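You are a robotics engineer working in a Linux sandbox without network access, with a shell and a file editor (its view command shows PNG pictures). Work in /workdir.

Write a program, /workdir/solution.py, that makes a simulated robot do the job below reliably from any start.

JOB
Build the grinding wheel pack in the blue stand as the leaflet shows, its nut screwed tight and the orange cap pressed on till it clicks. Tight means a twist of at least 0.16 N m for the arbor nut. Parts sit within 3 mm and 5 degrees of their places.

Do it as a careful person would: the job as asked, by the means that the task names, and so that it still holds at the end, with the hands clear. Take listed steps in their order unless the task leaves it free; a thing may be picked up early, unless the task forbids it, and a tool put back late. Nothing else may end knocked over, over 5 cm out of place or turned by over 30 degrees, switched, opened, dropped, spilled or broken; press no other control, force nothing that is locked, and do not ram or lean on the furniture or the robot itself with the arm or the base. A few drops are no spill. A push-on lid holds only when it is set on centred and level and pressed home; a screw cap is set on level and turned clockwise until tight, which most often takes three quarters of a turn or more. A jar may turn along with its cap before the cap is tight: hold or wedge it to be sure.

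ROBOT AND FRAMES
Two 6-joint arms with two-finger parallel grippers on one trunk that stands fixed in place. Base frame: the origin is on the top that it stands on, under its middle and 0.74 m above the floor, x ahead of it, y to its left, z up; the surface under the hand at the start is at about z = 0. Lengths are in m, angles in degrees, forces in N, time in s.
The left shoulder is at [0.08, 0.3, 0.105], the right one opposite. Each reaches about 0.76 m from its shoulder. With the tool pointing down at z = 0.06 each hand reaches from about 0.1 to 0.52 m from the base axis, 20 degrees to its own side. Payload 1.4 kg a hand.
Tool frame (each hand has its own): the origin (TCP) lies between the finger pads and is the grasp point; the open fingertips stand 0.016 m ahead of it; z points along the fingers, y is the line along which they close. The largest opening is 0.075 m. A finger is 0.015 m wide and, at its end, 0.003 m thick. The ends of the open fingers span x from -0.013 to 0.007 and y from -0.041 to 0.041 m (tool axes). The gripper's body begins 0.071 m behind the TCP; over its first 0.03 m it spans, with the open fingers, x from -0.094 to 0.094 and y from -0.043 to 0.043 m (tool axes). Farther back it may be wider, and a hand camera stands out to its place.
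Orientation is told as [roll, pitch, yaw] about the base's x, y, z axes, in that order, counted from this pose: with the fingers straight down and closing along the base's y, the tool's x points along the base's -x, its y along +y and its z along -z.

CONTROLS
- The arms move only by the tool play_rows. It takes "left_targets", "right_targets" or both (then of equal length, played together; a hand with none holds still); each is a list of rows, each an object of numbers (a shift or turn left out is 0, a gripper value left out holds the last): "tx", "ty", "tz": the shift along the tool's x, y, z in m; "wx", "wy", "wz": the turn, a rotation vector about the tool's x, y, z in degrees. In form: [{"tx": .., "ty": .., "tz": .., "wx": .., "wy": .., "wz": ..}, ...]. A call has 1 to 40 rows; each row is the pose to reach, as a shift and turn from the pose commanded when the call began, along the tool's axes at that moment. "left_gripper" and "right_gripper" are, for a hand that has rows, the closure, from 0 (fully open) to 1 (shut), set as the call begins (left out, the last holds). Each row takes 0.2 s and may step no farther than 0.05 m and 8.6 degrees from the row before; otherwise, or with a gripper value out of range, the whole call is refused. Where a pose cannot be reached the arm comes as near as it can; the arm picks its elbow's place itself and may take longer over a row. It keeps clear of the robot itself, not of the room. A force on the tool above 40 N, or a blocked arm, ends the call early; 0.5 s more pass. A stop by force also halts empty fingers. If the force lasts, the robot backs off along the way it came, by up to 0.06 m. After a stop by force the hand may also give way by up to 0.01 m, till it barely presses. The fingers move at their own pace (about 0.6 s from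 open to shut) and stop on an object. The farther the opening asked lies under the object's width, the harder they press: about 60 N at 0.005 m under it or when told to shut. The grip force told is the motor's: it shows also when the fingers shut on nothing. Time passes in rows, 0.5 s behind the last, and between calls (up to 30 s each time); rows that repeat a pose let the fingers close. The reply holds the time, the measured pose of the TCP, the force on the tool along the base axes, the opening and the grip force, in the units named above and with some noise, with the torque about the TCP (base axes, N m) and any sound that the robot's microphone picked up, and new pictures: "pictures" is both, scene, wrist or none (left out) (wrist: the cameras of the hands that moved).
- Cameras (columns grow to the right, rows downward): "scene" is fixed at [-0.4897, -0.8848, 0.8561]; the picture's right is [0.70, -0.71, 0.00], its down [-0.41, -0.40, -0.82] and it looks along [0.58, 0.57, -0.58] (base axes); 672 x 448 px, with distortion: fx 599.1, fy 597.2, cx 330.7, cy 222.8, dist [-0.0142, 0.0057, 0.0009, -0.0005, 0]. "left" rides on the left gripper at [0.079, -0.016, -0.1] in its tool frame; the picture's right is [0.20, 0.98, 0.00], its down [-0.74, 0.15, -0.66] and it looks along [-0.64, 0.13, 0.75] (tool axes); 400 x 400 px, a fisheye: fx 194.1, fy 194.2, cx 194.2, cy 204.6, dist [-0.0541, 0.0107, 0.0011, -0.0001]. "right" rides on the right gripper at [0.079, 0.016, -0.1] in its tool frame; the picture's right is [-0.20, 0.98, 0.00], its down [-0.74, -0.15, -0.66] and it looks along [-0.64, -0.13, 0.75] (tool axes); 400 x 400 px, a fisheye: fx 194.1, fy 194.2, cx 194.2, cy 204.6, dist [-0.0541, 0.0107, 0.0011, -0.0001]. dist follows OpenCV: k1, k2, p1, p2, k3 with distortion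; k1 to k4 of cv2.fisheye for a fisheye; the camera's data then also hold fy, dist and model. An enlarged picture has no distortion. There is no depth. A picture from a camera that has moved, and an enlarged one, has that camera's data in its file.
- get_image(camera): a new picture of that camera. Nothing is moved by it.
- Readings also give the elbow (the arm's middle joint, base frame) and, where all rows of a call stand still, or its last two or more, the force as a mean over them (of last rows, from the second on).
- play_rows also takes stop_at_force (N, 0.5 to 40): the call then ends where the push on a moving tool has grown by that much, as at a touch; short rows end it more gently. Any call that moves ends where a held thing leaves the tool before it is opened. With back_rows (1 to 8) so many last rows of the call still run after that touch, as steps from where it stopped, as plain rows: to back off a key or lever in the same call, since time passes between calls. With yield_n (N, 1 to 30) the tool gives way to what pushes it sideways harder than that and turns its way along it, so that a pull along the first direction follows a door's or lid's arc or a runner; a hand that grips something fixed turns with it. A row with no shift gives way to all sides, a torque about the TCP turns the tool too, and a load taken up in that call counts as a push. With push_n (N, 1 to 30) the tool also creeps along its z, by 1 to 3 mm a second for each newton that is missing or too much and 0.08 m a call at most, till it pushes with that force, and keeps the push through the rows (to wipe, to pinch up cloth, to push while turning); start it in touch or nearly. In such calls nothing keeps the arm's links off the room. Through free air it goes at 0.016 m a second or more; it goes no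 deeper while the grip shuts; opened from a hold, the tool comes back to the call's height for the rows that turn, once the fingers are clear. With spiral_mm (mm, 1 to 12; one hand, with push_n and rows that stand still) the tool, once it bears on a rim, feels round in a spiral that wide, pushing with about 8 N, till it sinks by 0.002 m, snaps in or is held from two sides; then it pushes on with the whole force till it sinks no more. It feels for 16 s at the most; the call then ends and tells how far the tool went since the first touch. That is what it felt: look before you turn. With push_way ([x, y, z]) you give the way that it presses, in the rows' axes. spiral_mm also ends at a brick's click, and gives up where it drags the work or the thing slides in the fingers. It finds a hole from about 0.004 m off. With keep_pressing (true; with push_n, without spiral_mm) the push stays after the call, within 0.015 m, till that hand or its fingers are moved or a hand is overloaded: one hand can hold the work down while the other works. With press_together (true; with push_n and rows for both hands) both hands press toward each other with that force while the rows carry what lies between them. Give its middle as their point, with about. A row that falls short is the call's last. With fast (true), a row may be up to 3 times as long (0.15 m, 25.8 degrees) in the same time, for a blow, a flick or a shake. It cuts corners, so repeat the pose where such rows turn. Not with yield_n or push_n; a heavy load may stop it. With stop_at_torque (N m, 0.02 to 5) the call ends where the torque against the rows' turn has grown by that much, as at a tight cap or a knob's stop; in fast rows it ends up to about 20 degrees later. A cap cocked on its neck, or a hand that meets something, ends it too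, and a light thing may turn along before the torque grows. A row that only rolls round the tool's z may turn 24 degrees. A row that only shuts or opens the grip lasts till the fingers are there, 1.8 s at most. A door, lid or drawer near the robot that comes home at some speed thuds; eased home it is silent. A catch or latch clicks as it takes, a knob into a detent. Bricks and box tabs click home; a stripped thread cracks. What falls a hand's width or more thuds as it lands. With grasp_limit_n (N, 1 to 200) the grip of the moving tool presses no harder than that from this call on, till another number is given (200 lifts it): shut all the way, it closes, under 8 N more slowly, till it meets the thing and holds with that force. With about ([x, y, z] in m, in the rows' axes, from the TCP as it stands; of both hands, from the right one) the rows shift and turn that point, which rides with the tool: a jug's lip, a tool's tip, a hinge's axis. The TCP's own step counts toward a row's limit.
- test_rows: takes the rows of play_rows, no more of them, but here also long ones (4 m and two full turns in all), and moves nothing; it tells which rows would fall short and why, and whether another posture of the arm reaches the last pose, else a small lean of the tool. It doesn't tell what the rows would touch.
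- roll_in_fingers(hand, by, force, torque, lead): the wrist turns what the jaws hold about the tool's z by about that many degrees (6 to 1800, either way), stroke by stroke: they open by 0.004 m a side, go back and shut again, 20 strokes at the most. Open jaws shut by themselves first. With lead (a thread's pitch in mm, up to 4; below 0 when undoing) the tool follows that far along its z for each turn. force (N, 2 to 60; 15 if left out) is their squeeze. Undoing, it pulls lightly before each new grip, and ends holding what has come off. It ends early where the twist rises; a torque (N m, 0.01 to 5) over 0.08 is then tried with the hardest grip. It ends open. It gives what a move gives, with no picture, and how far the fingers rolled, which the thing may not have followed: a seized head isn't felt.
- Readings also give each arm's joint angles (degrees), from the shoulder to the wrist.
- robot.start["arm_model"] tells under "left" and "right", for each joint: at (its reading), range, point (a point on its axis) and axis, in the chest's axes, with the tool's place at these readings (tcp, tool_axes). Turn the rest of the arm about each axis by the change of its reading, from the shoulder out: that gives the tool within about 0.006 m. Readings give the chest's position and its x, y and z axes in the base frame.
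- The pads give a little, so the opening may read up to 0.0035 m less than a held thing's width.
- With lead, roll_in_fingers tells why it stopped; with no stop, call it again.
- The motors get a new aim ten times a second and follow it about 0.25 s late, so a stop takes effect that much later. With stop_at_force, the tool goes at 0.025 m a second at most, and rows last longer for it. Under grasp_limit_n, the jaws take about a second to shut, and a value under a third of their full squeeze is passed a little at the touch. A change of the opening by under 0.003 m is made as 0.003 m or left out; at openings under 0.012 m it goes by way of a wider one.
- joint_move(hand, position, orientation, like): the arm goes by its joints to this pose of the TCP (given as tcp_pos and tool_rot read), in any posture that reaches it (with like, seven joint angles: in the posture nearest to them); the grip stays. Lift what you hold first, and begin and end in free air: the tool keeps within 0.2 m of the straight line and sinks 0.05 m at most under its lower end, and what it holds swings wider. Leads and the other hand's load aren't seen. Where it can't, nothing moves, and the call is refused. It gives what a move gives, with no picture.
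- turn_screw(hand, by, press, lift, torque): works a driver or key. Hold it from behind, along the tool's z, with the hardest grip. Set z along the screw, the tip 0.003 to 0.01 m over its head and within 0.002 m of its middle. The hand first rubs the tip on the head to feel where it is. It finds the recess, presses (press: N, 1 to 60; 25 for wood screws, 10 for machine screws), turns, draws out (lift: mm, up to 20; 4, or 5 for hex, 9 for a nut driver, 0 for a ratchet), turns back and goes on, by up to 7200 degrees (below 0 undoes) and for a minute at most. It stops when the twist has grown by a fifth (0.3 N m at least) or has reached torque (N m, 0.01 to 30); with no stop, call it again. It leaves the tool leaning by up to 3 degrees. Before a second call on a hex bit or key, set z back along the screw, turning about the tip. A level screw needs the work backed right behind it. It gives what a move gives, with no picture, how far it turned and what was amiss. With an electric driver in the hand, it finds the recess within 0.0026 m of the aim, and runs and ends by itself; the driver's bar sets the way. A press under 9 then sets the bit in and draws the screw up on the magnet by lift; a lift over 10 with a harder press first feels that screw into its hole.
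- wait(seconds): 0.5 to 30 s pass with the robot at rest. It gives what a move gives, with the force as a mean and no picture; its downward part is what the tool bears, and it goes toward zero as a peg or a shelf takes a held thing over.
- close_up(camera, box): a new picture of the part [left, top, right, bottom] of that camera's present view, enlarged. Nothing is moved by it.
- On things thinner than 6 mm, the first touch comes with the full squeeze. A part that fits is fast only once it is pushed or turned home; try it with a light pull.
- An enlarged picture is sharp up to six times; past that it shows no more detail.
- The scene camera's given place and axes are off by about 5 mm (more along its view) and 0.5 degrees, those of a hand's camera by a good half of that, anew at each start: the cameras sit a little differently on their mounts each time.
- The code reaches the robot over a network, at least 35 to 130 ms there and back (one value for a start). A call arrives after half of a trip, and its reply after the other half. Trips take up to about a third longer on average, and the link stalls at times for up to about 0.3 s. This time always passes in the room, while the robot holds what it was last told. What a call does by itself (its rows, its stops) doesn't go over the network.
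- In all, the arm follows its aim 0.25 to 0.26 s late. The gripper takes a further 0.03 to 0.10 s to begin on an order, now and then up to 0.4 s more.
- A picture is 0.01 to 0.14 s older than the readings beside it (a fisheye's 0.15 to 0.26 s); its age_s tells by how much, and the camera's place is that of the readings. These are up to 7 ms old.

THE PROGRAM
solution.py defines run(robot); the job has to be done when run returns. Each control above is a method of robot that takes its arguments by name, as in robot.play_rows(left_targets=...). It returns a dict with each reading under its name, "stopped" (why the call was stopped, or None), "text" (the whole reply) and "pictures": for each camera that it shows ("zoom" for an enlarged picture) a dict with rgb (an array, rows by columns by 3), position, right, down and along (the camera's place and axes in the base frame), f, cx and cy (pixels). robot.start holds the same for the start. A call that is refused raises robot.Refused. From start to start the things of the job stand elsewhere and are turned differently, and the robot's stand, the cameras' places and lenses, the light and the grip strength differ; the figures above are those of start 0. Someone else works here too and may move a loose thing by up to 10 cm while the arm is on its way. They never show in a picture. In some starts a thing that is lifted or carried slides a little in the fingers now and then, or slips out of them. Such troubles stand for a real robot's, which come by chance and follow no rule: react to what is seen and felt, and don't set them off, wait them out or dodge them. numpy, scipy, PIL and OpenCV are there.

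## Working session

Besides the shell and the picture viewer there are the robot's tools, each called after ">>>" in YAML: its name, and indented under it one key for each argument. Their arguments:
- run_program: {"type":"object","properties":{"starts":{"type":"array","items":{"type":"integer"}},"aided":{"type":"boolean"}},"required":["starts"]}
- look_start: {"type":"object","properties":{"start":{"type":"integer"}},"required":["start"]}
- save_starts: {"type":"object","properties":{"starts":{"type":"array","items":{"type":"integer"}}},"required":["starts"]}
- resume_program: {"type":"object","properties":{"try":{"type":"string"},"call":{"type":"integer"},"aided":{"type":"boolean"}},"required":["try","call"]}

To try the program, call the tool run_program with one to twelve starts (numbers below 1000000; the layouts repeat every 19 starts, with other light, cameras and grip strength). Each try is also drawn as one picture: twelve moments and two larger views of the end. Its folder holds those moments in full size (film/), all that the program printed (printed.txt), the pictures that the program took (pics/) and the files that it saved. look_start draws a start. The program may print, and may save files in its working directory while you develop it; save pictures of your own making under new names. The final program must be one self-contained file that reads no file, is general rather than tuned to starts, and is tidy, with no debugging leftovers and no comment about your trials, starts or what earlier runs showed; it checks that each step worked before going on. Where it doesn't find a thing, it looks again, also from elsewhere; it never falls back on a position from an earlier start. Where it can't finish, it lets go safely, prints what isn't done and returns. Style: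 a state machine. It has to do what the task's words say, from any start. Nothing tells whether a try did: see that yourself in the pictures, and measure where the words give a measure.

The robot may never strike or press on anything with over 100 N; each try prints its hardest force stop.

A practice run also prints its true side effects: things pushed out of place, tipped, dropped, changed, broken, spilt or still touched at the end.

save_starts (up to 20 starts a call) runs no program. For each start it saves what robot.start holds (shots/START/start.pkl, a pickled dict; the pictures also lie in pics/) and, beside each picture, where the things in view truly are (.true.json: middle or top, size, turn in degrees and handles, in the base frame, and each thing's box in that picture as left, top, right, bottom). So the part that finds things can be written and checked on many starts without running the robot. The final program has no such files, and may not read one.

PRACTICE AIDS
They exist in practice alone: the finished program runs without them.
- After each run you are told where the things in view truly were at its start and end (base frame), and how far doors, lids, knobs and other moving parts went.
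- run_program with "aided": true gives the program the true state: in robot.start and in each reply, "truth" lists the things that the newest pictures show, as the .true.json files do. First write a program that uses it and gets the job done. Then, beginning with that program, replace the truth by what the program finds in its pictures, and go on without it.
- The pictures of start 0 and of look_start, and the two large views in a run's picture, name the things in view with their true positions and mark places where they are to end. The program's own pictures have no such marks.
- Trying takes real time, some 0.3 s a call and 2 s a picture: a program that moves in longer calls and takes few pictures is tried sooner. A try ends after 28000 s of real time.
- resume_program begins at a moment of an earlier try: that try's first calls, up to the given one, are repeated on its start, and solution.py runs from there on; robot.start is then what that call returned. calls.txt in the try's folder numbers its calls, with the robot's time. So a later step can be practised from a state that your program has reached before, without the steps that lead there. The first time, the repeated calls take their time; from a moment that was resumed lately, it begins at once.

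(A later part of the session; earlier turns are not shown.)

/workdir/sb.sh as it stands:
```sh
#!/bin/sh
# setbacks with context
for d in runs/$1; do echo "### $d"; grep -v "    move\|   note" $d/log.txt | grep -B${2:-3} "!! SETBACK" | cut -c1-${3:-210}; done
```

```bash
cd /workdir/dev; cat see.py debug.py
```

```text
# ---------------------------------------------------------------- searching the table

CELL = 0.004
TABLE = np.stack(np.meshgrid(np.arange(-0.1, 0.8, CELL), np.arange(-0.85, 0.85, CELL), 0.0, indexing='ij'), -1)[:, :, 0]
FISHEYE_FIELD = np.radians(62)
SIGHT = 1.65


def hue_gap(hue, other):
    return np.abs((hue - other + 180) % 360 - 180)


def round_probes(inner, outer, height):
    rim = level(np.arange(10) * np.pi / 5)
    return np.stack([rim * inner, rim * outer], 1) + UP * height


def square_probes(half_x, half_y, spare):
    """Pairs of points just inside and just outside a level rectangle."""
    shares = (-0.75, -0.25, 0.25, 0.75)
    pairs = [[(side * (half_x + out), share * half_y, 0) for out in (-spare, spare)] for side in (-1, 1) for share in shares]
    pairs += [[(share * half_x, side * (half_y + out), 0) for out in (-spare, spare)] for side in (-1, 1) for share in shares]
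    return np.array(pairs)


class Chart:
    """A hand camera's whole picture, laid out over the table."""

    def __init__(self, view):
        self.view, self.layers = view, {}
        self.hue, self.saturation, self.value = cv2.split(cv2.cvtColor(view.tone, cv2.COLOR_RGB2HSV))
        grid = np.stack(np.meshgrid(np.arange(2, view.size[0], 4), np.arange(2, view.size[1], 4)), -1)
        rays = view.rays(grid.reshape(-1, 2))
        hidden = rays[:, 2] < np.cos(FISHEYE_FIELD)
        for cover, where in view.covers:
            hidden |= nearest_solid(cover, where, rays) >= 0
        self.hidden = cv2.resize(hidden.reshape(grid.shape[:2]).astype(np.float32), tuple(view.size)) > 0

    def coloured(self, hue):
        return self.saturation * np.exp(-(hue_gap(self.hue, hue) / 18) ** 2) * np.minimum(self.value / 30, 1)

    def dark(self):
        return -np.log(self.value + 10) - self.saturation / 2

    def pale(self):
        return np.log(self.value * (1 - self.saturation) + 10)

    def layer(self, likeness, height):
        """The likeness as it shows at this height over every place on the table; nan where that is hidden."""
        height = round(height, 2)
        if height not in self.layers:
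            self.layers[height] = self.view.pixels(apply(inverse(self.view.frame), TABLE + UP * height)).astype(np.float32)
        likeness = np.where(self.hidden, np.nan, likeness).astype(np.float32)
        return cv2.remap(likeness, self.layers[height], None, cv2.INTER_LINEAR, borderValue=np.nan)

    def scores(self, likeness, probes):
        """For every place on the table: how much the likeness falls from the inner probes to the outer ones."""
        def probe(point):
            return np.roll(self.layer(likeness, point[2]), -np.round(point[:2] / CELL).astype(int), (0, 1))

        falls = np.nan_to_num([probe(inner) - probe(outer) for inner, outer in probes])
        return (falls / (np.abs(falls) + 0.2)).mean(0)

    def spots_like(self, part):
        likeness = self.dark() if part.hue is None else self.coloured(part.hue)
        scores = self.scores(likeness, round_probes(0.8 * part.radius, part.radius + 0.012, 0.02))
        scores[np.linalg.norm(TABLE - self.view.frame[:3, 3], axis=2) > SIGHT * self.view.frame[2, 3]] = -1
        return [(score, raised(spot, 0.004)) for score, spot in peaks([scores], [0.0], 0.03, 2) if score > (0.6 if part is NUT else 0.35)]

    def arbor_spots(self, boards):
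        spots = [pose(position=peg) for board in boards for peg in apply(board, PEGS)]
        seen = [inverse(self.view.frame) @ spot for spot in spots]
        scored = [(slide_over(self.view, ARBOR.solids, placed, 0.01)[0], spot) for spot, placed in zip(spots, seen)
                  if np.linalg.norm(placed[:3, 3]) < min(1.4 * placed[2, 3], SIGHT * self.view.frame[2, 3])]
        return sorted(scored, key=lambda pair: -pair[0])[:1]


def peaks(scores, yaws, apart, count):
    """The best (score, pose) pairs that lie apart, from one score table for each yaw."""
    best, turn, found = np.max(scores, 0), np.argmax(scores, 0), []
    for _ in range(count):
        cell = np.unravel_index(best.argmax(), best.shape)
        found.append((float(best[cell]), pose(rot(UP * yaws[turn[cell]]), TABLE[cell])))
        best[np.linalg.norm(TABLE - TABLE[cell], axis=2) < apart] = -1
    return found


def outlines(charts, likeness, probes, yaws, count):
    """Where the charts together show an outline best."""
    yaws = np.radians(yaws)
    scores = [sum(chart.scores(likeness(chart), probes @ rot(UP * yaw).T) for chart in charts) for yaw in yaws]
    return peaks(scores, yaws, 0.2, count)


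def stand_spots(chart):
    return outlines([chart], lambda chart: chart.coloured(STAND_HUE), square_probes(0.07, 0.07, 0.014) + UP * 0.01, range(-40, 50, 10), 2)


def best_fit(charts, solids, guess, doubt):
    """The fit in the picture that tells most about the solids' place."""
    fits = [locate(chart.view, solids, guess, doubt, (4, 3, 2, 1)) for chart in charts]
    return max(fits, key=lambda fit: fit.match ** 6 * np.linalg.det(fit.information[:2, :2]) ** 0.5)


def find_flat(charts, solids, probes, yaws, count):
    found = []
    for _, guess in outlines(charts, Chart.pale, probes, yaws, count):
        fit = best_fit(charts, solids, guess, spread([0.008, 0.008, 0.001], [0.003, 0.003, 0.1]))
        if fit.match > 0.45:
            found.append(pose(rot(UP * rotvec(fit.placed[:3, :3])[2]), fit.placed[:3, 3] * [1, 1, 0]))
    return found


def find_boards(charts):
    return find_flat(charts, BOARD, square_probes(0.0875, 0.13, 0.016) + UP * BOARD_TOP, range(-90, 90, 15), 2)


def find_leaflets(charts):
    sheet = (square_probes(0.148, 0.21, 0.02) + [0.148, 0, 0]) @ rot([0, -np.arctan(2), 0]).T
    return find_flat(charts, LEAFLET, sheet, range(-24, 25, 8), 1)


def find_duster(charts):
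    """Blocks over the broad patches that all charts show in the duster's colour."""
    seen = np.fmin.reduce([chart.layer(chart.coloured(DUSTER_HUE), 0.02) for chart in charts])
    patch = cv2.morphologyEx((seen > 0.25).astype(np.uint8), cv2.MORPH_OPEN, np.ones((11, 11)))
    strips = [TABLE[row:row + 6][patch[row:row + 6] > 0] for row in range(0, len(TABLE), 6)]
    return [cuboid(np.eye(4), cells.min(0), cells.max(0) + UP * 0.06) for cells in strips if len(cells)]


def colour_share(view, part, placed):
    """How much of what should be the part's coloured surface has its colour."""
    grid = np.stack(np.meshgrid(*(np.linspace(0, side - 1, 50) for side in view.size)), -1)
    rays = view.rays(grid.reshape(-1, 2))
    far = depths(part.solids, inverse(view.frame) @ placed, rays)
    shows = far[0] < np.min([*far[1:], *(depths(*cover, rays).min(0) for cover in view.covers)], 0)
    hue, saturation, value = cv2.cvtColor(view.sample(grid), cv2.COLOR_RGB2HSV).reshape(-1, 3)[shows].T
    if part.hue is not None:
        suits = np.exp(-(hue_gap(hue, part.hue) / 18) ** 2) * (saturation > 0.42)
    else:
        suits = (saturation * value < 16) & (value < 90) if part is NUT else saturation < 0.35
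    return float(suits.sum() / (len(suits) + 1))


def alike(part, other):
    return part is other or None not in (part.hue, other.hue) and hue_gap(part.hue, other.hue) < 20


def identify(view, parts, spot, least):
    """The one of these parts that the picture shows near the spot, with its pose; None if it shows none."""
    fits = [locate(view, part.solids, spot, spread([0.012, 0.012, 0.006], 0.01 if part is ARBOR else 0.3)) for part in parts]
    scores = [fit.match * colour_share(view, part, fit.placed) * (abs(fit.placed[2, 3] - 0.01) < 0.025) for part, fit in zip(parts, fits)]
    best = int(np.argmax(scores))
    return (parts[best], unspun(fits[best].placed)) if scores[best] > least else None


# ===== DEBUG LAYER =====
import pickle, time, traceback, functools as _ft
np.set_printoptions(precision=1, suppress=True, linewidth=200)
_U=np.array([1e3]*3+[57.3]*3); _LOG=open('log.txt','w'); _IMS=[]; _FITS=[]; _G={'n':0,'truth':{},'t':0}
def _p(*a): print('[%d %.0fs]'%(_G['n'],_G['t']),*a,file=_LOG,flush=True)
class _Robot:
    def __init__(s,r): s.r=r; s.start=r.start; s.Refused=r.Refused; s._see(r.start)
    def _see(s,o):
        if o.get('truth'):
            names={t['name'] for t in o['truth']}
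            for n in names:
                new=[t for t in o['truth'] if t['name']==n]
                _G['truth'][n]=new+[t for t in _G['truth'].get(n,[]) if all(t['centre']!=u['centre'] for u in new)][:(2 if n=='red spacer' else 1)-len(new)]
    def __getattr__(s,name):
        def call(**k):
            o=getattr(s.r,name)(**k); _G['n']+=1; _G['t']=o.get('time_s',_G['t']); s._see(o)
            extra=[l for l in o['text'].split('\n') if l and not l.startswith(('left_','right_','chest','time_s','truth')) and 'joints allow' not in l and 'icture' not in l and 'every row is' not in l]
            if extra and name not in ('close_up','get_image'): _p('   TEXT',name,extra)
            if 'leant' in o['text']: print(_G['n'],extra[0][:60])
            return o
        return call
def _draw(view,solids,placed,label):
    img=(255*(view.rgb/255)**.7).astype('uint8')
    try:
        _,at,n,_,o=contour(view,solids,placed,7)
        for a,oo in zip(at,o): cv2.circle(img,tuple(int(v*16) for v in a),12,(255,0,255) if oo else (0,255,255),-1,cv2.LINE_AA,4)
    except Exception: pass
    img=cv2.resize(img,(400,400)); cv2.putText(img,label,(4,18),0,.55,(0,0,0),3); cv2.putText(img,label,(4,18),0,.55,(255,255,0),1)
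    return img
_TN={'arbor':'grinding arbor','orange cap':'thread cap','first red spacer':'red spacer','second red spacer':'red spacer'}
_locate=locate
def locate(view,solids,guess,doubt,*a,**k):
    f=_locate(view,solids,guess,doubt,*a,**k)
    part=[p for p in PACK if p.solids is solids]; name=part[0].name if part else 'stand' if solids[0] is STAND[0] else 'other'
    s=''
    if part and _G['truth'].get(_TN.get(name,name)):
        c=apply(f.placed,UP*part[0].height/2); t=min(_G['truth'][_TN.get(name,name)],key=lambda t:np.linalg.norm(t['centre']-c))
        s='| vs truth %s tilt %s'%((c-t['centre'])*1000,t['tilt'])
    _p('  fit#%d'%len(_IMS),name,'m %.2f'%f.match,'at',f.placed[:3,3]*1000,'tilt %.1f'%np.degrees(np.arccos(np.clip(f.placed[2,2],-1,1))),'moved',difference(f.placed,guess)*_U,s)
    _IMS.append(cv2.imencode('.jpg',_draw(view,solids,inverse(view.frame)@f.placed,'%d %s %.2f'%(len(_IMS),name,f.match))[...,::-1],[1,88])[1])
    _FITS.append(dict(name=name,n=getattr(view,'_n',0),frame=view.frame,guess=guess,doubt=doubt,fit=tuple(f),a=a))
    return f
_vi=View.__init__
def _vinit(s,p): _vi(s,p); s._n=_G['n']
View.__init__=_vinit
_follow=Arm.follow
def _fol(s,path,gap=None,**k):
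    _follow(s,path,gap,**k); r=s.reply
    _p('    move',s.side[0],len(path),'miss',difference(s.tool,fk(s.side,path[-1]))*_U,'lead',np.degrees(s.lead),'F',np.array(r.get(s.side+'_mean force',r[s.side+'_ft_force'])),'T',r[s.side+'_wrist_torque'],'z %.1f'%(s.tool[2,3]*1000))
Arm.follow=_fol
_grip=Arm.grip
def _gr(s,*a,**k): _grip(s,*a,**k); _p('    grip',a,'gap %.1f'%(s.gap*1000),s.reply[s.side+'_gripper_force'])
Arm.grip=_gr
import io, zlib, base64
_STATES={}
_CLS={c.__name__:c for c in list(globals().values()) if isinstance(c,type) and c.__module__==Job.__module__}
class _Pk(pickle.Pickler):
    def persistent_id(s,o):
        if isinstance(o,Part): return ('part',PACK.index(o))
        if isinstance(o,_Robot): return ('robot',0)
        if isinstance(o,type) and _CLS.get(o.__name__) is o: return ('cls',o.__name__)
        if isinstance(o,np.ndarray) and o.size>50000: return ('none',0)
def _dump(job):
    b=io.BytesIO(); _Pk(b).dump(job); return base64.b64encode(zlib.compress(b.getvalue())).decode()
def _undump(txt,robot):
    u=pickle.Unpickler(io.BytesIO(zlib.decompress(base64.b64decode(txt))))
    class U(pickle.Unpickler):
        def persistent_load(s,p): return {'part':lambda:PACK[p[1]],'robot':lambda:robot,'cls':lambda:_CLS[p[1]],'none':lambda:None}[p[0]]()
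    return U(io.BytesIO(zlib.decompress(base64.b64decode(txt)))).load()
def _wrap(name):
    f=getattr(Job,name)
    def g(s,*a,**k):
        _STATES[_G['n']]=(name,_dump(s))
        _G['job']=s; _p('==',name,s.part.name if len(s.mounted)<len(PACK) else '')
        try: return f(s,*a,**k)
        except Setback as e: _p('!! SETBACK',e); print('setback',_G['n'],name,s.part.name if len(s.mounted)<len(PACK) else '',':',e); raise
    setattr(Job,name,g)
for _s in State:
    if hasattr(Job,_s.name.lower()): _wrap(_s.name.lower())
_pg=Bench.grasps
def _plan(s,*a,**k):
    for g in _pg(s,*a,**k):
        _p('  grasp',g.arm.side,'turn %.0f lean %.0f lift %s'%(np.degrees(g.heading-g.arm.bearing(a[1][:3,3])),np.degrees(g.lean),g.lift),g.roll); yield g
Bench.grasps=_plan
_run=run
def run(robot):
    t=time.process_time()
    try: _run(_Robot(robot))
    except Setback: pass
    except Exception: print(traceback.format_exc()[-700:])
    finally:
        pickle.dump(_STATES,open('states.pkl','wb')); pickle.dump((_IMS,_FITS),open('fits.pkl','wb')); print('calls',_G['n'],'cpu %.0f'%(time.process_time()-t))
_note=Bench.note
def _nt(s,part,placed): _p('  note',part.name,placed[:3,3]*1000); return _note(s,part,placed)
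Bench.note=_nt
def _tr(*names):
    T=_G['truth']; return ' | '.join('%s %s y%s t%s'%(n[-5:],T[n][0]['centre'],T[n][0]['yaw'],T[n][0]['tilt']) for n in names if n in T)
_twist=Bench.twist
def _tw(s,height,a,b,push=0.,**k):
    t=_twist(s,height,a,b,push,**k); T=_G['truth']
    if a>b: _p('  twist push %s Tz %.2f z %.1f'%(push,t,s.load_height*1000),_tr('arbor nut','grinding arbor'),'rel %s'%((T['arbor nut'][0]['yaw']-T['grinding arbor'][0]['yaw'])%360) if 'arbor nut' in T else '')
    return t
Bench.twist=_tw
_cs=colour_share
def colour_share(v,part,pl):
    c=_cs(v,part,pl); _p('    colour',part.name,'%.2f'%c); return c
```

```bash
cd /workdir/dev; cat job.py
```

```text
# ---------------------------------------------------------------- what is known of the bench, and moving about on it

HOVER = 0.012
HIGH_VIEW, NEAR_VIEW, FAR_VIEW = (0.24, 0.22, 0.35), (0.19, 0.15, 0.0), (0.38, 0.2, 0.45)
THREAD_START, THREAD_PITCH, STROKE = 0.168, 0.0015, np.radians(55)


def grip_width(part):
    return 2 * (SHAFT_RADIUS if part is ARBOR else part.radius)


def open_gap(part):
    return min(FULL_GAP, grip_width(part) + (0.03 if part is ARBOR else 0.014))


class Grasp(collections.namedtuple('Grasp', 'arm part heading lean lift roll')):
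    """A way to take a part, told in the part's frame."""

    def tool(self, placed, above=0.0):
        rolled = placed @ pose(rot(self.roll * level(self.heading)), UP * self.part.height / 2)
        return rolled @ grasp_pose(self.part, self.heading, self.lean, self.lift + above - self.part.height / 2)

    def approach(self, placed):
        return self.tool(placed, self.part.height - self.part.pinch + 0.025)


def tilt(placed):
    return float(np.arccos(np.clip(placed[2, 2], -1, 1)))


def apart(first, second):
    return float(np.hypot(*(first[:2, 3] - second[:2, 3])))


def station(arm, heading, out, height, lean, turn=0.0):
    return pose(tool_axes(heading + turn, lean), BASES[arm.side] + level(heading) * out + UP * height)


class Bench:
    def __init__(self, robot):
        self.robot = robot
        self.arms = [Arm(robot, side) for side in BASES]
        self.stand = self.axis = None
        self.boards, self.leaflets, self.duster = [], [], []
        self.lying, self.last_seen, self.mounted, self.tried = {}, {}, [], []

    @property
    def left(self):
        return PACK[len(self.mounted):]

    @property
    def part(self):
        return self.left[0]

    def blocks(self, without=None):
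        blocks = SURROUNDINGS + self.duster
        blocks += [block for board in self.boards for block in board_blocks(*board)]
        blocks += [block for leaflet in self.leaflets for block in leaflet_blocks(leaflet)]
        blocks += [block for part, placed in self.lying.items() if part is not without for block in part_blocks(part, placed)]
        return blocks + (stand_blocks(self.stand, self.mounted) if self.stand is not None else [])

    def space(self, arm, gap=None, without=None, alone=False):
        blocks, hand = self.blocks(without), hand_balls(arm.side, arm.gap if gap is None else gap)
        if not alone:
            other = self.arms[arm is self.arms[0]]
            blocks.append(cuboid(other.tool, [-0.1, -0.05, -0.22], [0.1, 0.05, 0.016]))
            blocks.append(cuboid(chain(other.side, other.q)[2], [-0.03, -0.06, 0.32], [0.31, 0.06, 0.47]))
            if arm.part:
                hand = np.concatenate([hand, load_balls(arm.part, arm.hold)])
        return Space(arm.side, blocks, hand)

    def travel(self, tool, gap=None):
        arm = self.arm
        arm.follow(self.space(arm, gap).route(arm.q, reach(arm.side, tool)), gap)

    def park(self):
        arm, space = self.arm, self.space(self.arm)
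        poses = [station(arm, np.sign(BASES[arm.side][1]) * heading, 0.23, 0.25, 0.5) for heading in (0.9, 0.6, 0.3, 0.0)]
        self.travel(max(poses, key=lambda tool: min(space.room_at(tool), 0.02)), FULL_GAP)

    def use(self, arm):
        if arm is not self.arm:
            self.park()
        self.arm = arm
        return arm

    def tour(self, stations):
        """Bring a hand to each of these (arm, pose) pairs that is free."""
        for arm, tool in stations:
            if self.space(arm, FULL_GAP, alone=True).room_at(tool) > 0.005:
                with contextlib.suppress(NoWay):
                    self.use(arm)
                    self.travel(tool, FULL_GAP)
                    yield arm

    def outlooks(self, *views, shift=0.0):
        return [(arm, station(arm, (heading + shift) * (-1) ** k, *view))
                for k, view in enumerate(views) for arm in self.arms for heading in np.linspace(-1.25, 1.25, 5)]

    def pack_solids(self):
        return STAND + [solid for part in self.mounted for solid in part.lifted(part.seat)]

    def chart(self):
        view = self.arm.picture()
        view.covers += [(LEAFLET, inverse(view.frame) @ leaflet) for leaflet in self.leaflets]
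        if self.mounted:
            view.covers.append((PACK_COVER, inverse(view.frame) @ self.stand))
        return Chart(view)

    def look_at(self, part, guess, doubt):
        view = self.arm.zoom(apply(guess, part.outline(0.006 + 2 * np.sqrt(doubt[0, 0]))))
        fit = locate(view, part.solids, guess, doubt)
        if fit.match < 0.37 or colour_share(view, part, fit.placed) < 0.5:
            raise Lost(f'the {part.name} is not where it was expected')
        return unspun(fit.placed)

    def look_at_load(self, turn=0.08):
        arm = self.arm
        arm.hold = inverse(arm.tool) @ self.look_at(arm.part, arm.load, spread(0.003, turn))

    def look_at_stand(self):
        arm = self.arm
        view = arm.zoom(apply(self.stand, STAND_CORNERS))
        view.covers.append((self.part.solids, inverse(view.frame) @ (arm.load if arm.part else raised(self.stand, self.part.seat))))
        fit = locate(view, self.pack_solids(), self.stand, spread(0.005, [0.005, 0.005, 0.03]), (12, 6, 3, 1.5, 1))
        if fit.match < 0.4:
            raise Setback('the stand is not where it was')
        self.axis = fit.placed

    def is_taken(self, spot):
        return any(apart(spot, placed) < part.radius + 0.01 for part, placed in self.lying.items())

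    def scan(self):
        """Look for the missing parts from where the hand is."""
        chart, missing = self.chart(), [part for part in self.left if part not in self.lying]
        spots = [(*spot, part) for part in missing if part is not ARBOR for spot in chart.spots_like(part)]
        if ARBOR in missing:
            spots += [(*spot, ARBOR) for spot in chart.arbor_spots([board for board, _ in self.boards])]
        looked = []
        for _, spot, part in sorted(spots, key=lambda spot: -spot[0]):
            off_duster = min((gap_to(block, spot[:3, 3]) for block in self.duster), default=1.0)
            if part in self.lying or not off_duster or self.is_taken(spot) or any(apart(spot, other) < 0.02 and alike(part, kind) for other, kind in looked):
                continue
            looked.append((spot, part))
            view = self.arm.zoom(apply(spot, part.outline(0.03)))
            found = identify(view, [other for other in self.left if alike(part, other)], spot, 0.45 if off_duster > 0.05 else 0.55)
            if found and not self.is_taken(found[1]):
                twins = [other for other in self.left if other.sections == found[0].sections]
                self.note(min(twins, key=lambda twin: twin in self.lying), found[1])

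    def note(self, part, placed):
        self.lying[part] = self.last_seen[part] = placed
        if part is ARBOR:
            self.boards = [(board, [placed] if apart(board, placed) < 0.13 else holders) for board, holders in self.boards]
        return placed

    def entry(self, part):
        return raised(self.stand, (SOCKET_TOP if part is ARBOR else ARBOR_TIP) + HOVER)

    def can_mount(self, space, part, hold, spare):
        """Whether a hand that holds the part like this can bring it over the stand."""
        lean = np.degrees(np.arctan2(-hold[0, 2], -hold[2, 2]))
        above = raised(self.entry(part), 0.006 + spare)
        return (abs(lean - 26) < 21 - 1000 * spare and (lean < 35 - 1000 * spare or part not in (NUT, CAP))
                and all(space.room_at(carrying(space.side, hold, above, turn)) > 0 for turn in ((-0.6, 0.6) if part is NUT else (0.0,))))

    def leans(self, arm, part):
        space = self.space(arm, grip_width(part), alone=True)
        return [lean for lean in range(10, 43, 2) if self.can_mount(space, part, inverse(grasp_pose(part, 0.0, np.radians(lean))), 0.004)]

    def grasps(self, part, placed, arms):
        """The ways to take the part that touch nothing else, the best first."""
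        options, spaces = [], {}
        holds = [(lift, roll) for lift in np.arange(0, 0.009, 0.002) for roll in (0.0, 0.12, -0.12, 0.24, -0.24)
                 if part.pinch + lift + part.radius * abs(roll) < part.height - (0.002 if roll else 0.0035) and not (roll and part is ARBOR)]
        for arm in arms:
            space, mounting = self.space(arm, open_gap(part), part, alone=True), self.leans(arm, part)
            spaces[arm] = space, Space(arm.side, [block for block in self.blocks(part) if top(block) > 0.09], space.hand)
            for turn in range(-120, 121, 10):
                heading = arm.bearing(placed[:3, 3]) + np.radians(turn)
                base = 0.25 * abs(turn) + 40 * np.linalg.norm(placed[:3, 3] - BASES[arm.side])
                base += 25 * sum(other.arm is arm and abs(other.heading - heading) < 0.4 for other in self.tried)
                for lean, (lift, roll) in itertools.product({*range(-54, 61, 6), *mounting[:1]}, holds):
                    cost = base + abs(lean - part.lean) + 5000 * lift + 60 * (lean not in mounting) + 250 * abs(roll)
                    options.append((cost, len(options), False, Grasp(arm, part, heading, np.radians(lean), lift, roll)))
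        heapq.heapify(options)
        while options:
            cost, number, is_free, grasp = heapq.heappop(options)
            if is_free:
                yield grasp
                continue
            (space, among_tall), tool = spaces[grasp.arm], grasp.tool(placed)
            room = space.room_at(tool)
            if room > -0.006 and min(space.room_at(grasp.approach(placed)), among_tall.room_at(tool)) > 0.003:
                aside = min(space.room_at(pose(position=0.004 * placed[:3, :3] @ way) @ tool) for way in level(np.arange(4) * np.pi / 2))
                cost += min(80, 15000 * max(0.0, 0.0005 - aside)) + 30000 * max(0.0, -0.001 - room)
                heapq.heappush(options, (cost + 2000 * max(0.0, 0.025 - among_tall.room_at(tool)), number, True, grasp))

    def come_to(self, part, placed, arms):
        """Bring a hand over the part for the best grasp that it can get to."""
        for grasp in itertools.islice(self.grasps(part, self.resting(part, placed), arms), 80):
            arm = self.use(grasp.arm)
            if abs(arm.gap - open_gap(part)) > 0.004:
                arm.grip(open_gap(part))
            try:
                path = self.space(arm).route(arm.q, reach(arm.side, grasp.approach(placed)))
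                if not arm.can_follow(path + straight(arm.side, grasp.approach(placed), grasp.tool(placed), 0.02)):
                    continue
            except NoWay:
                continue
            self.tried.append(grasp)
            arm.follow(path)
            return self.tried.pop()
        raise Setback(f'no hand can get at the {part.name}')

    def resting(self, part, placed):
        """The part's pose, lifted out of the table or the board if it was seen to lie too low."""
        on_board = any(np.all(np.abs(apply(inverse(board), placed[:3, 3])[:2]) < [0.08, 0.122]) for board, _ in self.boards)
        lowest = placed[2, 3] - part.radius * np.hypot(*placed[:2, 2])
        return raised(placed, max(0.0, BOARD_TOP * on_board - lowest))

    def plan_rest(self, part):
        """A free place where the holding arm can lay the part down and an arm can take it up for mounting."""
        giver, giving = self.arm, self.space(self.arm, open_gap(part))
        spots = [pose(position=(x, self.stand[1, 3] + y, 0)) for x in np.arange(0.1, 0.46, 0.02) for y in np.arange(-0.46, 0.47, 0.02)]
        spots += [pose(position=apply(board, [0, y, BOARD_TOP])) for board, _ in self.boards for y in (-0.0425, 0.0425)]
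        rim = np.column_stack([level(np.arange(12) * np.pi / 6) * (part.radius + 0.02) + UP * 0.003, np.full(12, 0.002)])
        spots = [spot for spot in spots if giving.distance(move_balls(spot, np.concatenate([rim, rim * [0.4, 0.4, 1, 1]]))) > 0]
        options = []
        for taker in self.arms:
            taking = self.space(taker, open_gap(part), alone=True)
            for lean, spot in itertools.product(self.leans(taker, part)[::3], spots):
                span = np.linalg.norm(spot[:3, 3] - BASES[taker.side])
                cost = abs(lean - part.lean) + 200 * abs(span - 0.32) + 30 * np.linalg.norm(spot[:3, 3] - giver.load[:3, 3])
                options.append((cost, taking, spot, spot @ grasp_pose(part, taker.bearing(spot[:3, 3]), np.radians(lean))))
        for _, taking, spot, tool in sorted(options, key=lambda option: option[0]):
            if taking.room_at(raised(tool, 0.01)) > 0.006:
                for turn in np.radians([0, 30, -30, 60, -60]):
                    if giving.room_at(giver.carrying(raised(spot, 0.015), turn)) > 0.008:
                        return spot, turn
        raise Setback(f'there is no place to lay the {part.name} down')

    def on_axis(self, height, turn=0.0):
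        return self.arm.carrying(self.axis @ pose(position=UP * height), turn)

    @property
    def load_height(self):
        return (inverse(self.axis) @ self.arm.load)[2, 3]

    def twist(self, height, start, end, push=0.0, step=0.1):
        """Turn the hand about the arbor, pushing down; gives the torque felt about the arbor at the end."""
        arm = self.arm
        turns = np.linspace(start, end, int(abs(end - start) / step) + 2)[1:]
        arm.follow([reach(arm.side, self.on_axis(height, turn)) for turn in turns], push=-UP * push, free=False)
        force, torque = arm.reply[arm.side + '_ft_force'], arm.reply[arm.side + '_wrist_torque']
        return float((torque + np.cross(arm.tool[:3, 3] - arm.load[:3, 3], force))[2])

    def let_go(self):
        arm = self.arm
        arm.grip(open_gap(arm.part))
        arm.part = None


# ---------------------------------------------------------------- the job, as a state machine

State = enum.Enum('State', 'RISE CALIBRATE MAP SEARCH PICK PASS_ON ALIGN INSERT SLIDE THREAD SCREW TIGHTEN PRESS CHECK RECOVER FINISH')


class Job(Bench):
    """Each state is a method that does its step, checks it and names the next state."""

    def rise(self):
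        for arm in self.arms:
            arm.glide(pose(tool_axes(0, 0.35), [*arm.tool[:2, 3], 0.23]), 0.02, free=False)
            arm.anchor()
        return State.CALIBRATE

    def calibrate(self):
        calibration = Calibration(self.arms)
        for arm in self.arms:
            inward = -np.sign(BASES[arm.side][1])
            for _ in self.tour((arm, station(arm, inward * heading, *HIGH_VIEW)) for heading in (0.65, 0.2, 1.1, -0.3)):
                if any(calibration.see_stand(arm, spot) for _, spot in stand_spots(self.chart())):
                    break
        if calibration.stand is None:
            raise Setback('the blue stand was not found')
        for arm in self.arms:
            bearing, span = arm.bearing(calibration.stand[:3, 3]), np.linalg.norm(calibration.stand[:3, 3] - BASES[arm.side])
            poses = ((0.25, 0.22, 0.21, 0.4, -0.75), (-0.2, 0.25, 0.21, 0.35, 0.7), (0, 0.2, 0.2, 0.22),
                     (0, span - 0.06, 0.22, 0.75), (0, span - 0.01, 0.2, 0.7 if span > 0.48 else 0.5))
            fingers_seen = 0
            for _ in self.tour((arm, station(arm, bearing + aside, *rest)) for aside, *rest in poses):
                fingers_seen += fingers_seen < 2 and calibration.see_fingers(arm)
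                calibration.see_stand(arm, calibration.stand)
        self.stand = calibration.stand
        return State.MAP

    def map(self):
        charts = [self.chart() for _ in self.tour(self.outlooks(HIGH_VIEW))]
        self.boards = [(board, []) for board in find_boards(charts)]
        self.leaflets, self.duster = find_leaflets(charts), find_duster(charts)
        return State.SEARCH

    def search(self):
        part = self.part
        stations = self.outlooks(HIGH_VIEW, NEAR_VIEW, FAR_VIEW)
        if part in self.last_seen:
            stations.sort(key=lambda pair: apart(pair[1], self.last_seen[part]))
        wanted = [part] if part in self.last_seen else self.left
        for _ in self.tour(pair for pair in stations if pair[1][2, 3] > 0.19 or ARBOR in self.last_seen):
            self.scan()
            if all(other in self.lying for other in wanted):
                break
        if part not in self.lying:
            raise Setback(f'the {part.name} was not found')
        return State.PICK

    def pick(self):
        part = self.part
        if part not in self.lying:
            return State.SEARCH
        placed = self.resting(part, self.lying[part])
        arm = self.come_to(part, placed, self.arms).arm
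        placed = self.note(part, self.look_at(part, placed, spread([0.008, 0.008, 0.005], 0.01 if part is ARBOR else 0.3)))
        grasp = self.come_to(part, placed, [arm])
        self.tried.append(grasp)
        arm.glide(grasp.tool(placed, 0.004))
        placed = self.note(part, self.look_at(part, placed, spread(0.003, 0.01 if part is ARBOR else 0.05)))
        arm.settle(grasp.tool(placed), 0.0015, 0.001, free=False)
        arm.grip(0.0)
        if not -0.005 < arm.gap - grip_width(part) < 0.002:
            raise Setback(f'the fingers missed the {part.name}')
        arm.part, arm.hold = part, inverse(arm.tool) @ self.lying.pop(part)
        arm.glide(grasp.tool(placed, 0.045 if part is ARBOR else 0.025), free=False)
        self.look_at_load(0.3 if grasp.roll else 0.08)
        return State.ALIGN

    def pass_on(self):
        arm, part = self.arm, self.arm.part
        spot, turn = self.plan_rest(part)
        self.travel(arm.carrying(raised(spot, 0.025), turn))
        arm.glide(arm.carrying(raised(spot, -0.002), turn), 0.004, free=False)
        self.let_go()
        self.note(part, spot)
        self.tried = []
        arm.glide(raised(arm.tool, 0.035), free=False)
        return State.PICK

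    def align(self):
        arm, part = self.arm, self.part
        if not self.can_mount(self.space(arm, alone=True), part, arm.hold, 0.0):
            return State.PASS_ON
        self.travel(arm.carrying(raised(self.entry(part), 0.006)))
        arm.glide(arm.carrying(self.entry(part)))
        self.look_at_load()
        self.look_at_stand()
        return {ARBOR: State.INSERT, NUT: State.THREAD, CAP: State.PRESS}.get(part, State.SLIDE)

    def insert(self):
        arm = self.arm
        arm.settle(self.on_axis(SOCKET_TOP + 0.005), 0.001, 0.003)
        arm.glide(self.on_axis(ARBOR.seat), 0.002, free=False)
        if self.load_height > ARBOR.seat + 0.01:
            raise Setback('the arbor caught on the rim of the socket')
        arm.glide(self.on_axis(ARBOR.seat - 0.002), free=False, push=-UP * ARBOR.weight)
        self.let_go()
        return State.CHECK

    def slide(self):
        arm, part = self.arm, self.part
        arm.settle(self.on_axis(ARBOR_TIP + 0.004), 0.0015, 0.003)
        arm.glide(self.on_axis(ARBOR_TIP - 0.016), 0.003, free=False)
        if self.load_height > ARBOR_TIP - 0.009:
            raise Setback(f'the {part.name} caught on the tip of the arbor')
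        lowest = ARBOR_TIP + 0.012 - (0.071 + arm.hold[2, 3]) / -arm.hold[2, 2]
        arm.glide(self.on_axis(max(part.seat + 0.001, lowest)), 0.004, free=False)
        self.let_go()
        return State.CHECK

    def thread(self):
        arm, space = self.arm, self.space(self.arm, alone=True)
        turns = [turn for turn in np.linspace(-STROKE, STROKE, 23) if space.room_at(self.on_axis(ARBOR_TIP + HOVER, turn)) > 0]
        self.stroke = turns[-1], turns[0]
        self.twist(ARBOR_TIP + HOVER, 0.0, turns[-1])
        self.look_at_load()
        self.look_at_stand()
        arm.settle(self.on_axis(ARBOR_TIP + 0.004, turns[-1]), 0.001, 0.002)
        arm.glide(self.on_axis(THREAD_START, turns[-1]), 0.002, free=False)
        if self.load_height > THREAD_START + 0.006:
            raise Setback('the nut caught on the tip of the arbor')
        self.height = THREAD_START
        return State.SCREW

    def regrip_nut(self, start, end):
        self.arm.grip(open_gap(NUT))
        self.twist(self.height + 0.001, start, end, step=0.12)
        self.arm.settle(self.on_axis(self.height + 0.001, end), 0.0015, 0.0015)
        self.arm.grip(0.0)

    def screw(self):
        first, last = self.stroke
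        felt = []
        while len(felt) < 3 or min(felt[-2:]) < np.percentile(felt, 25) + 0.06:
            if len(felt) * (first - last) > 9 * 2 * np.pi:
                break
            if felt:
                self.regrip_nut(last, first)
            self.height = max(NUT.seat, self.height - THREAD_PITCH * (first - last) / (2 * np.pi))
            felt.append(self.twist(self.height + 0.001, first, last, push=10))
            self.twist(self.height + 0.001, last, last)
        return State.TIGHTEN

    def tighten(self):
        height = self.height + 0.001
        self.arm.grip(open_gap(NUT))
        self.twist(height, self.stroke[1], 0.3)
        idle = self.twist(height, 0.3, -0.3)
        for push in (27, 31):
            self.regrip_nut(-0.3, 0.3)
            self.twist(height, 0.3, 0.3, push / 2)
            felt = self.twist(height, 0.3, -0.3, push) - idle
            self.twist(height, -0.3, -0.3)
            if felt > 0.2:
                break
        self.let_go()
        return State.CHECK

    def press(self):
        arm = self.arm
        arm.settle(self.on_axis(ARBOR_TIP + 0.004), 0.001, 0.003)
        arm.glide(self.on_axis(CAP.seat), 0.002, free=False)
        for push in (6, 12, 18, 24, 30):
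            arm.glide(self.on_axis(self.load_height), push=-UP * push, free=False)
            if 'heard' in arm.reply['text']:
                break
        arm.glide(self.on_axis(CAP.seat), free=False)
        self.let_go()
        return State.CHECK

    def check(self):
        arm, part = self.arm, self.part
        arm.glide(self.on_axis(ARBOR_TIP + 0.025 - part.pinch), 0.012)
        self.look_at_stand()
        seat = self.axis @ pose(position=UP * part.seat)
        view = arm.zoom(apply(seat, part.outline(0.02)))
        view.covers.append((self.pack_solids(), inverse(view.frame) @ self.axis))
        locate(view, part.solids, seat, spread([0.001, 0.001, 0.005], 0.03))
        self.mounted.append(part)
        self.tried, self.setbacks = [], 0
        return State.PICK if self.left else State.FINISH

    def recover(self):
        arm = self.arm
        if arm.part and arm.gap < grip_width(arm.part) - 0.008:
            self.last_seen[arm.part] = arm.load
            arm.part = None
        if not arm.part:
            arm.grip(open_gap(self.part))
        near = self.stand is not None and apart(arm.tool, self.stand) < 0.04
        arm.glide(raised(arm.tool, max(0.0, (0.21 if near else 0.06) - arm.tool[2, 3])), free=False)
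        return State.ALIGN if arm.part else State.PICK

    def work(self, state):
        self.setbacks = 0
        while state is not State.FINISH:
            try:
                state = getattr(self, state.name.lower())()
            except Setback as setback:
                if isinstance(setback, Lost):
                    self.lying.pop(self.part, None)
                self.setbacks += 1
                state = State.RECOVER if self.setbacks < 4 and self.stand is not None else State.FINISH
        self.park()
        if self.left:
            print('Not done:', ', '.join(part.name for part in self.left))


def run(robot):
    Job(robot).work(State.RISE)
```

```bash
cd /workdir; ./sb.sh '024*' 6 220 | head -150
```

```text
### runs/024_start0
[218 381s]   grasp left turn 30 lean 30 lift 0.002 0.0
[219 381s]    TEXT test_rows ['left hand would fall short: row 11, 12, 13, 14, 15, 18, 19, 20, 21 (row 11: the arm would meet the other arm; short by 0.02 m and 1.0 degrees; no clear posture reaches the last pose from he
[219 381s]   grasp left turn 30 lean 26 lift 0.002 0.0
[220 381s]    TEXT test_rows ['left hand would fall short: row 11, 12, 15, 17, 18, 19, 20, 21 (row 11: the arm would meet the other arm; short by 0.013 m and 1.0 degrees; no clear posture reaches the last pose from here;
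[220 381s]   grasp left turn 10 lean 30 lift 0.004 0.0
[222 385s]    TEXT play_rows ['left hand out of reach, approached as far as the arm can: row 13 (row 13: the arm would meet the other arm; short by 0.006 m and 0.0 degrees)']
[223 386s] !! SETBACK a pose was out of reach
--
[387 498s]   grasp left turn 20 lean 36 lift 0.0 -0.12
[388 498s]    TEXT test_rows ['left hand would fall short: row 5, 6, 7, 8, 9, 10, 11, 12, 13, 14, 15, 16, 17, 18, 19, 20, 21, 22, 23, 24, 25 (row 5: the arm would meet the other arm; short by 0.006 m and 7.0 degrees; no 
[388 498s]   grasp left turn -60 lean 42 lift 0.004 0.12
[389 498s]    TEXT test_rows ["left hand would fall short: row 6, 7, 11, 13 (row 6: the arm would meet the robot's body; short by 0.007 m and 0.0 degrees; another posture of the arm reaches the last pose)"]
[389 498s]   grasp left turn 30 lean 30 lift 0.0 -0.12
[390 498s]    TEXT test_rows ['left hand would fall short: row 5, 6, 7, 8, 9, 10, 11, 12, 13, 14, 15, 16, 17, 18, 19, 20, 21, 22, 23, 24, 25, 26 (row 5: the arm would meet the other arm; short by 0.002 m and 5.0 degrees;
[390 498s] !! SETBACK no hand can get at the yellow spacer
--
[469 514s]   grasp left turn 20 lean 36 lift 0.0 -0.12
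[470 514s]    TEXT test_rows ['left hand would fall short: row 5, 6, 7, 8, 9, 10, 11, 12, 13, 14, 15, 16, 17, 18, 19, 20, 21 (row 5: the arm would meet the other arm; short by 0.012 m and 6.0 degrees; no clear posture re
[470 514s]   grasp left turn -60 lean 42 lift 0.004 0.12
[471 514s]    TEXT test_rows ["left hand would fall short: row 6, 7, 11, 13 (row 6: the arm would meet the robot's body; short by 0.007 m and 0.0 degrees; another posture of the arm reaches the last pose)"]
[471 514s]   grasp left turn 30 lean 30 lift 0.0 -0.12
[472 514s]    TEXT test_rows ['left hand would fall short: row 5, 6, 7, 8, 9, 10, 11, 12, 13, 14, 15, 16, 17, 18, 19, 20, 21, 22, 23, 24, 25, 26 (row 5: the arm would meet the other arm; short by 0.003 m and 7.0 degrees;
[472 514s] !! SETBACK no hand can get at the yellow spacer
--
[551 531s]   grasp left turn 20 lean 36 lift 0.0 -0.12
[552 531s]    TEXT test_rows ['left hand would fall short: row 5, 6, 7, 8, 9, 10, 11, 12, 13, 14, 15, 16, 17, 18, 19, 20, 21 (row 5: the arm would meet the other arm; short by 0.013 m and 7.0 degrees; no clear posture re
[552 531s]   grasp left turn -60 lean 42 lift 0.004 0.12
[553 531s]    TEXT test_rows ["left hand would fall short: row 6, 7, 11, 13 (row 6: the arm would meet the robot's body; short by 0.007 m and 0.0 degrees; another posture of the arm reaches the last pose)"]
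[553 531s]   grasp left turn 30 lean 30 lift 0.0 -0.12
[554 531s]    TEXT test_rows ['left hand would fall short: row 5, 6, 7, 8, 9, 10, 11, 12, 13, 14, 15, 16, 17, 18, 19, 20, 21, 22, 23, 24, 25, 26, 27 (row 5: the arm would meet the other arm; short by 0.003 m and 6.0 degr
[554 531s] !! SETBACK no hand can get at the yellow spacer
--
[633 550s]   grasp left turn 20 lean 36 lift 0.0 -0.12
[634 550s]    TEXT test_rows ['left hand would fall short: row 5, 6, 7, 8, 9, 10, 11, 12, 13, 14, 15, 16, 17, 18, 19, 20, 21 (row 5: the arm would meet the other arm; short by 0.015 m and 8.0 degrees; no clear posture re
[634 550s]   grasp left turn -60 lean 42 lift 0.004 0.12
[635 550s]    TEXT test_rows ["left hand would fall short: row 6, 7, 11, 13 (row 6: the arm would meet the robot's body; short by 0.009 m and 0.0 degrees; another posture of the arm reaches the last pose)"]
[635 550s]   grasp left turn 30 lean 30 lift 0.0 -0.12
[636 550s]    TEXT test_rows ['left hand would fall short: row 5, 6, 7, 8, 9, 10, 11, 12, 13, 14, 15, 16, 17, 18, 19, 20, 21, 22, 23, 24, 25, 26, 27 (row 5: the arm would meet the other arm; short by 0.003 m and 7.0 degr
[636 550s] !! SETBACK no hand can get at the yellow spacer
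### runs/024_start11
[322 542s]     colour arbor nut 1.00
[322 542s]   grasp left turn 0 lean 24 lift 0.0 0.0
[326 546s]   fit#139 arbor nut m 0.64 at [582.  119.1  -3. ] tilt 0.2 moved [-0.   0.8 -1.4 -0.3 -0.2  0.3] | vs truth [ 19.  -11.9  -3. ] tilt 0
[326 546s]     colour arbor nut 1.00
[328 549s]     grip (0.0,) gap 38.9 50.2
[330 551s]   fit#140 arbor nut m 0.23 at [571.7 120.3   4.5] tilt 10.4 moved [-5.1 -4.4 -0.7 -7.8  5.6 -1.5] | vs truth [ 17.6 -13.   -3.6] tilt 2
[330 551s] !! SETBACK the arbor nut is not where it was expected
[330 551s] == recover arbor nut
[330 551s] !! SETBACK a pose is out of reach
[330 551s] == recover arbor nut
[330 551s] !! SETBACK a pose is out of reach
[330 551s] == recover arbor nut
[330 551s] !! SETBACK a pose is out of reach
### runs/024_start16
[190 314s]   fit#100 blue spacer m 0.88 at [ 275.9 -375.9   34. ] tilt 0.5 moved [ 0.1  1.8  0.3 -0.1  0.1  0.4] | vs truth [-6.1  4.1 -0.5] tilt 0
[190 314s]     colour blue spacer 0.96
[190 314s] == align blue spacer
[193 321s]   fit#101 blue spacer m 0.79 at [ 279.2 -163.9  194.2] tilt 0.2 moved [-0.2 -0.   0.1  0.   0.1  0. ] | vs truth [-8.8  4.1  0.7] tilt 0
[193 321s]     colour blue spacer 0.94
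[194 321s]   fit#102 stand m 0.39 at [ 277.6 -163.8   -0.3] tilt 0.3 moved [-0.5  0.1 -0.3 -0.3  0.1  0.1] 
[194 321s] !! SETBACK the stand is not where it was
--
[219 360s]   fit#109 green bevel wheel m 0.81 at [344.9 162.8  25.5] tilt 1.9 moved [ 0.9 -0.2  0.3 -0.  -0.2  0.1] | vs truth [-14.9   5.7  -2.5] tilt 1
[219 360s]     colour green bevel wheel 0.95
[219 360s] == align green bevel wheel
[222 368s]   fit#110 green bevel wheel m 0.78 at [ 279.2 -163.   187.4] tilt 1.0 moved [ 0.1 -0.  -0.  -0.  -0.  -0. ] | vs truth [-4.7  3.9  3.4] tilt 1
[222 368s]     colour green bevel wheel 0.89
[223 368s]   fit#111 stand m 0.33 at [ 281.3 -166.5    2. ] tilt 0.5 moved [ 3.1 -2.5  2.   0.5  0.   0.1] 
[223 368s] !! SETBACK the stand is not where it was
[223 368s] == recover green bevel wheel
[224 369s] == align green bevel wheel
[227 372s]   fit#112 green bevel wheel m 0.78 at [ 279.1 -163.3  186.9] tilt 0.7 moved [ 0.  -0.1 -0.  -0.   0.   0. ] | vs truth [-4.9  3.6  2.9] tilt 1
[227 372s]     colour green bevel wheel 0.90
[228 372s]   fit#113 stand m 0.33 at [ 281.1 -166.7    1.5] tilt 0.5 moved [ 2.9 -2.7  1.5  0.5  0.  -0. ] 
[228 372s] !! SETBACK the stand is not where it was
[228 372s] == recover green bevel wheel
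[229 374s] == align green bevel wheel
[232 377s]   fit#114 green bevel wheel m 0.78 at [ 279.5 -164.   187.8] tilt 0.8 moved [-0.  0.  0.  0.  0.  0.] | vs truth [-5.4  3.9  3.8] tilt 1
[232 377s]     colour green bevel wheel 0.90
[233 377s]   fit#115 stand m 0.32 at [ 281.5 -166.5    2.1] tilt 0.6 moved [ 3.4 -2.6  2.1  0.5  0.1 -0. ] 
[233 377s] !! SETBACK the stand is not where it was
[233 377s] == recover green bevel wheel
[234 378s] == align green bevel wheel
[237 382s]   fit#116 green bevel wheel m 0.79 at [ 280.2 -164.4  186. ] tilt 0.9 moved [ 0. -0. -0. -0.  0.  0.] | vs truth [-4.8  3.5  3. ] tilt 1
[237 382s]     colour green bevel wheel 0.91
[238 382s]   fit#117 stand m 0.36 at [ 281.3 -163.9    3.1] tilt 0.3 moved [ 3.1  0.1  3.1 -0.1  0.3  0.3] 
[238 382s] !! SETBACK the stand is not where it was
### runs/024_start18
### runs/024_start6
[188 332s]   grasp left turn -60 lean 54 lift 0.0 0.0
[189 332s]    TEXT test_rows ['left hand would fall short: row 2, 3, 4, 10, 11, 13 (row 2: the arm would meet the other arm; short by 0.001 m and 4.0 degrees; no clear posture reaches the last pose from here; it does wit
[189 332s]   grasp left turn -60 lean 54 lift 0.002 0.0
[190 332s]    TEXT test_rows ['left hand would fall short: row 2, 3, 4, 10, 11, 12, 13 (row 2: the arm would meet the other arm; short by 0.002 m and 4.0 degrees; no clear posture reaches the last pose from here; it does
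[190 332s]   grasp left turn -70 lean 60 lift 0.0 0.12
[192 335s]    TEXT play_rows ['left hand out of reach, approached as far as the arm can: row 1 (row 1: the arm would meet the other arm; short by 0.022 m and 3.0 degrees)']
[193 335s] !! SETBACK a pose was out of reach
--
[196 338s]   grasp left turn -60 lean 54 lift 0.002 0.0
[197 338s]    TEXT test_rows ['left hand would fall short: row 2, 3, 4, 10, 11, 12, 13 (row 2: the arm would meet the other arm; short by 0.002 m and 4.0 degrees; no clear posture reaches the last pose from here; it does
[197 338s]   grasp left turn 120 lean -36 lift 0.0 0.0
[198 338s]    TEXT test_rows ["left hand would fall short: row 21, 22, 23, 24, 25, 26, 27, 28, 29, 30, 31 (row 21: the arm can't take that pose from this posture; short by 0.009 m and 182.0 degrees; another posture of th
[198 338s]   grasp left turn -70 lean 60 lift 0.0 0.12
[200 344s]    TEXT play_rows ['left hand out of reach, approached as far as the arm can: row 1 (row 1: the arm would meet the other arm; short by 0.004 m and 1.0 degrees)']
[201 345s] !! SETBACK a pose was out of reach
--
[211 348s]   grasp left turn 120 lean -30 lift 0.006 0.0
[212 348s]    TEXT test_rows ['left hand would fall short: row 20, 21, 22, 23, 24, 25, 26, 27, 28, 29, 30, 31 (row 20: the arm would meet the other arm; short by 0.021 m and 10.0 degrees; no clear posture reaches the las
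[212 348s]   grasp left turn 120 lean -36 lift 0.006 0.0
[213 348s]    TEXT test_rows ["left hand would fall short: row 21, 22, 23, 24, 25, 26, 27, 28, 29, 30, 31 (row 21: the arm can't take that pose from this posture; short by 0.01 m and 206.0 degrees; another posture of the
[213 348s]   grasp left turn -70 lean 60 lift 0.0 0.12
[215 357s]    TEXT play_rows ['left hand out of reach, approached as far as the arm can: row 1 (row 1: the arm would meet the other arm; short by 0.012 m and 2.0 degrees)']
[216 358s] !! SETBACK a pose was out of reach
### runs/024_start9
[313 519s]     colour arbor nut 1.00
[313 519s]   grasp left turn -20 lean 30 lift 0.0 0.0
[317 523s]   fit#140 arbor nut m 0.71 at [265.6  31.2   7.2] tilt 17.3 moved [-0.6 -0.2 -0.5  0.1  0.2 -0.4] | vs truth [ 2.4 -1.6  0.9] tilt 18
[317 523s]     colour arbor nut 1.00
[321 530s]    TEXT play_rows ['stops so far: 1', 'stopped in row 5 (left hand): the arm was blocked (hand on something outside); the commanded pose is now the measured one']
[322 531s]    TEXT joint_move ['stops so far: 1']
[322 531s] !! SETBACK stopped in row 5 (left hand): the arm was blocked (hand on something outside); the commanded pose is now the measured one
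```

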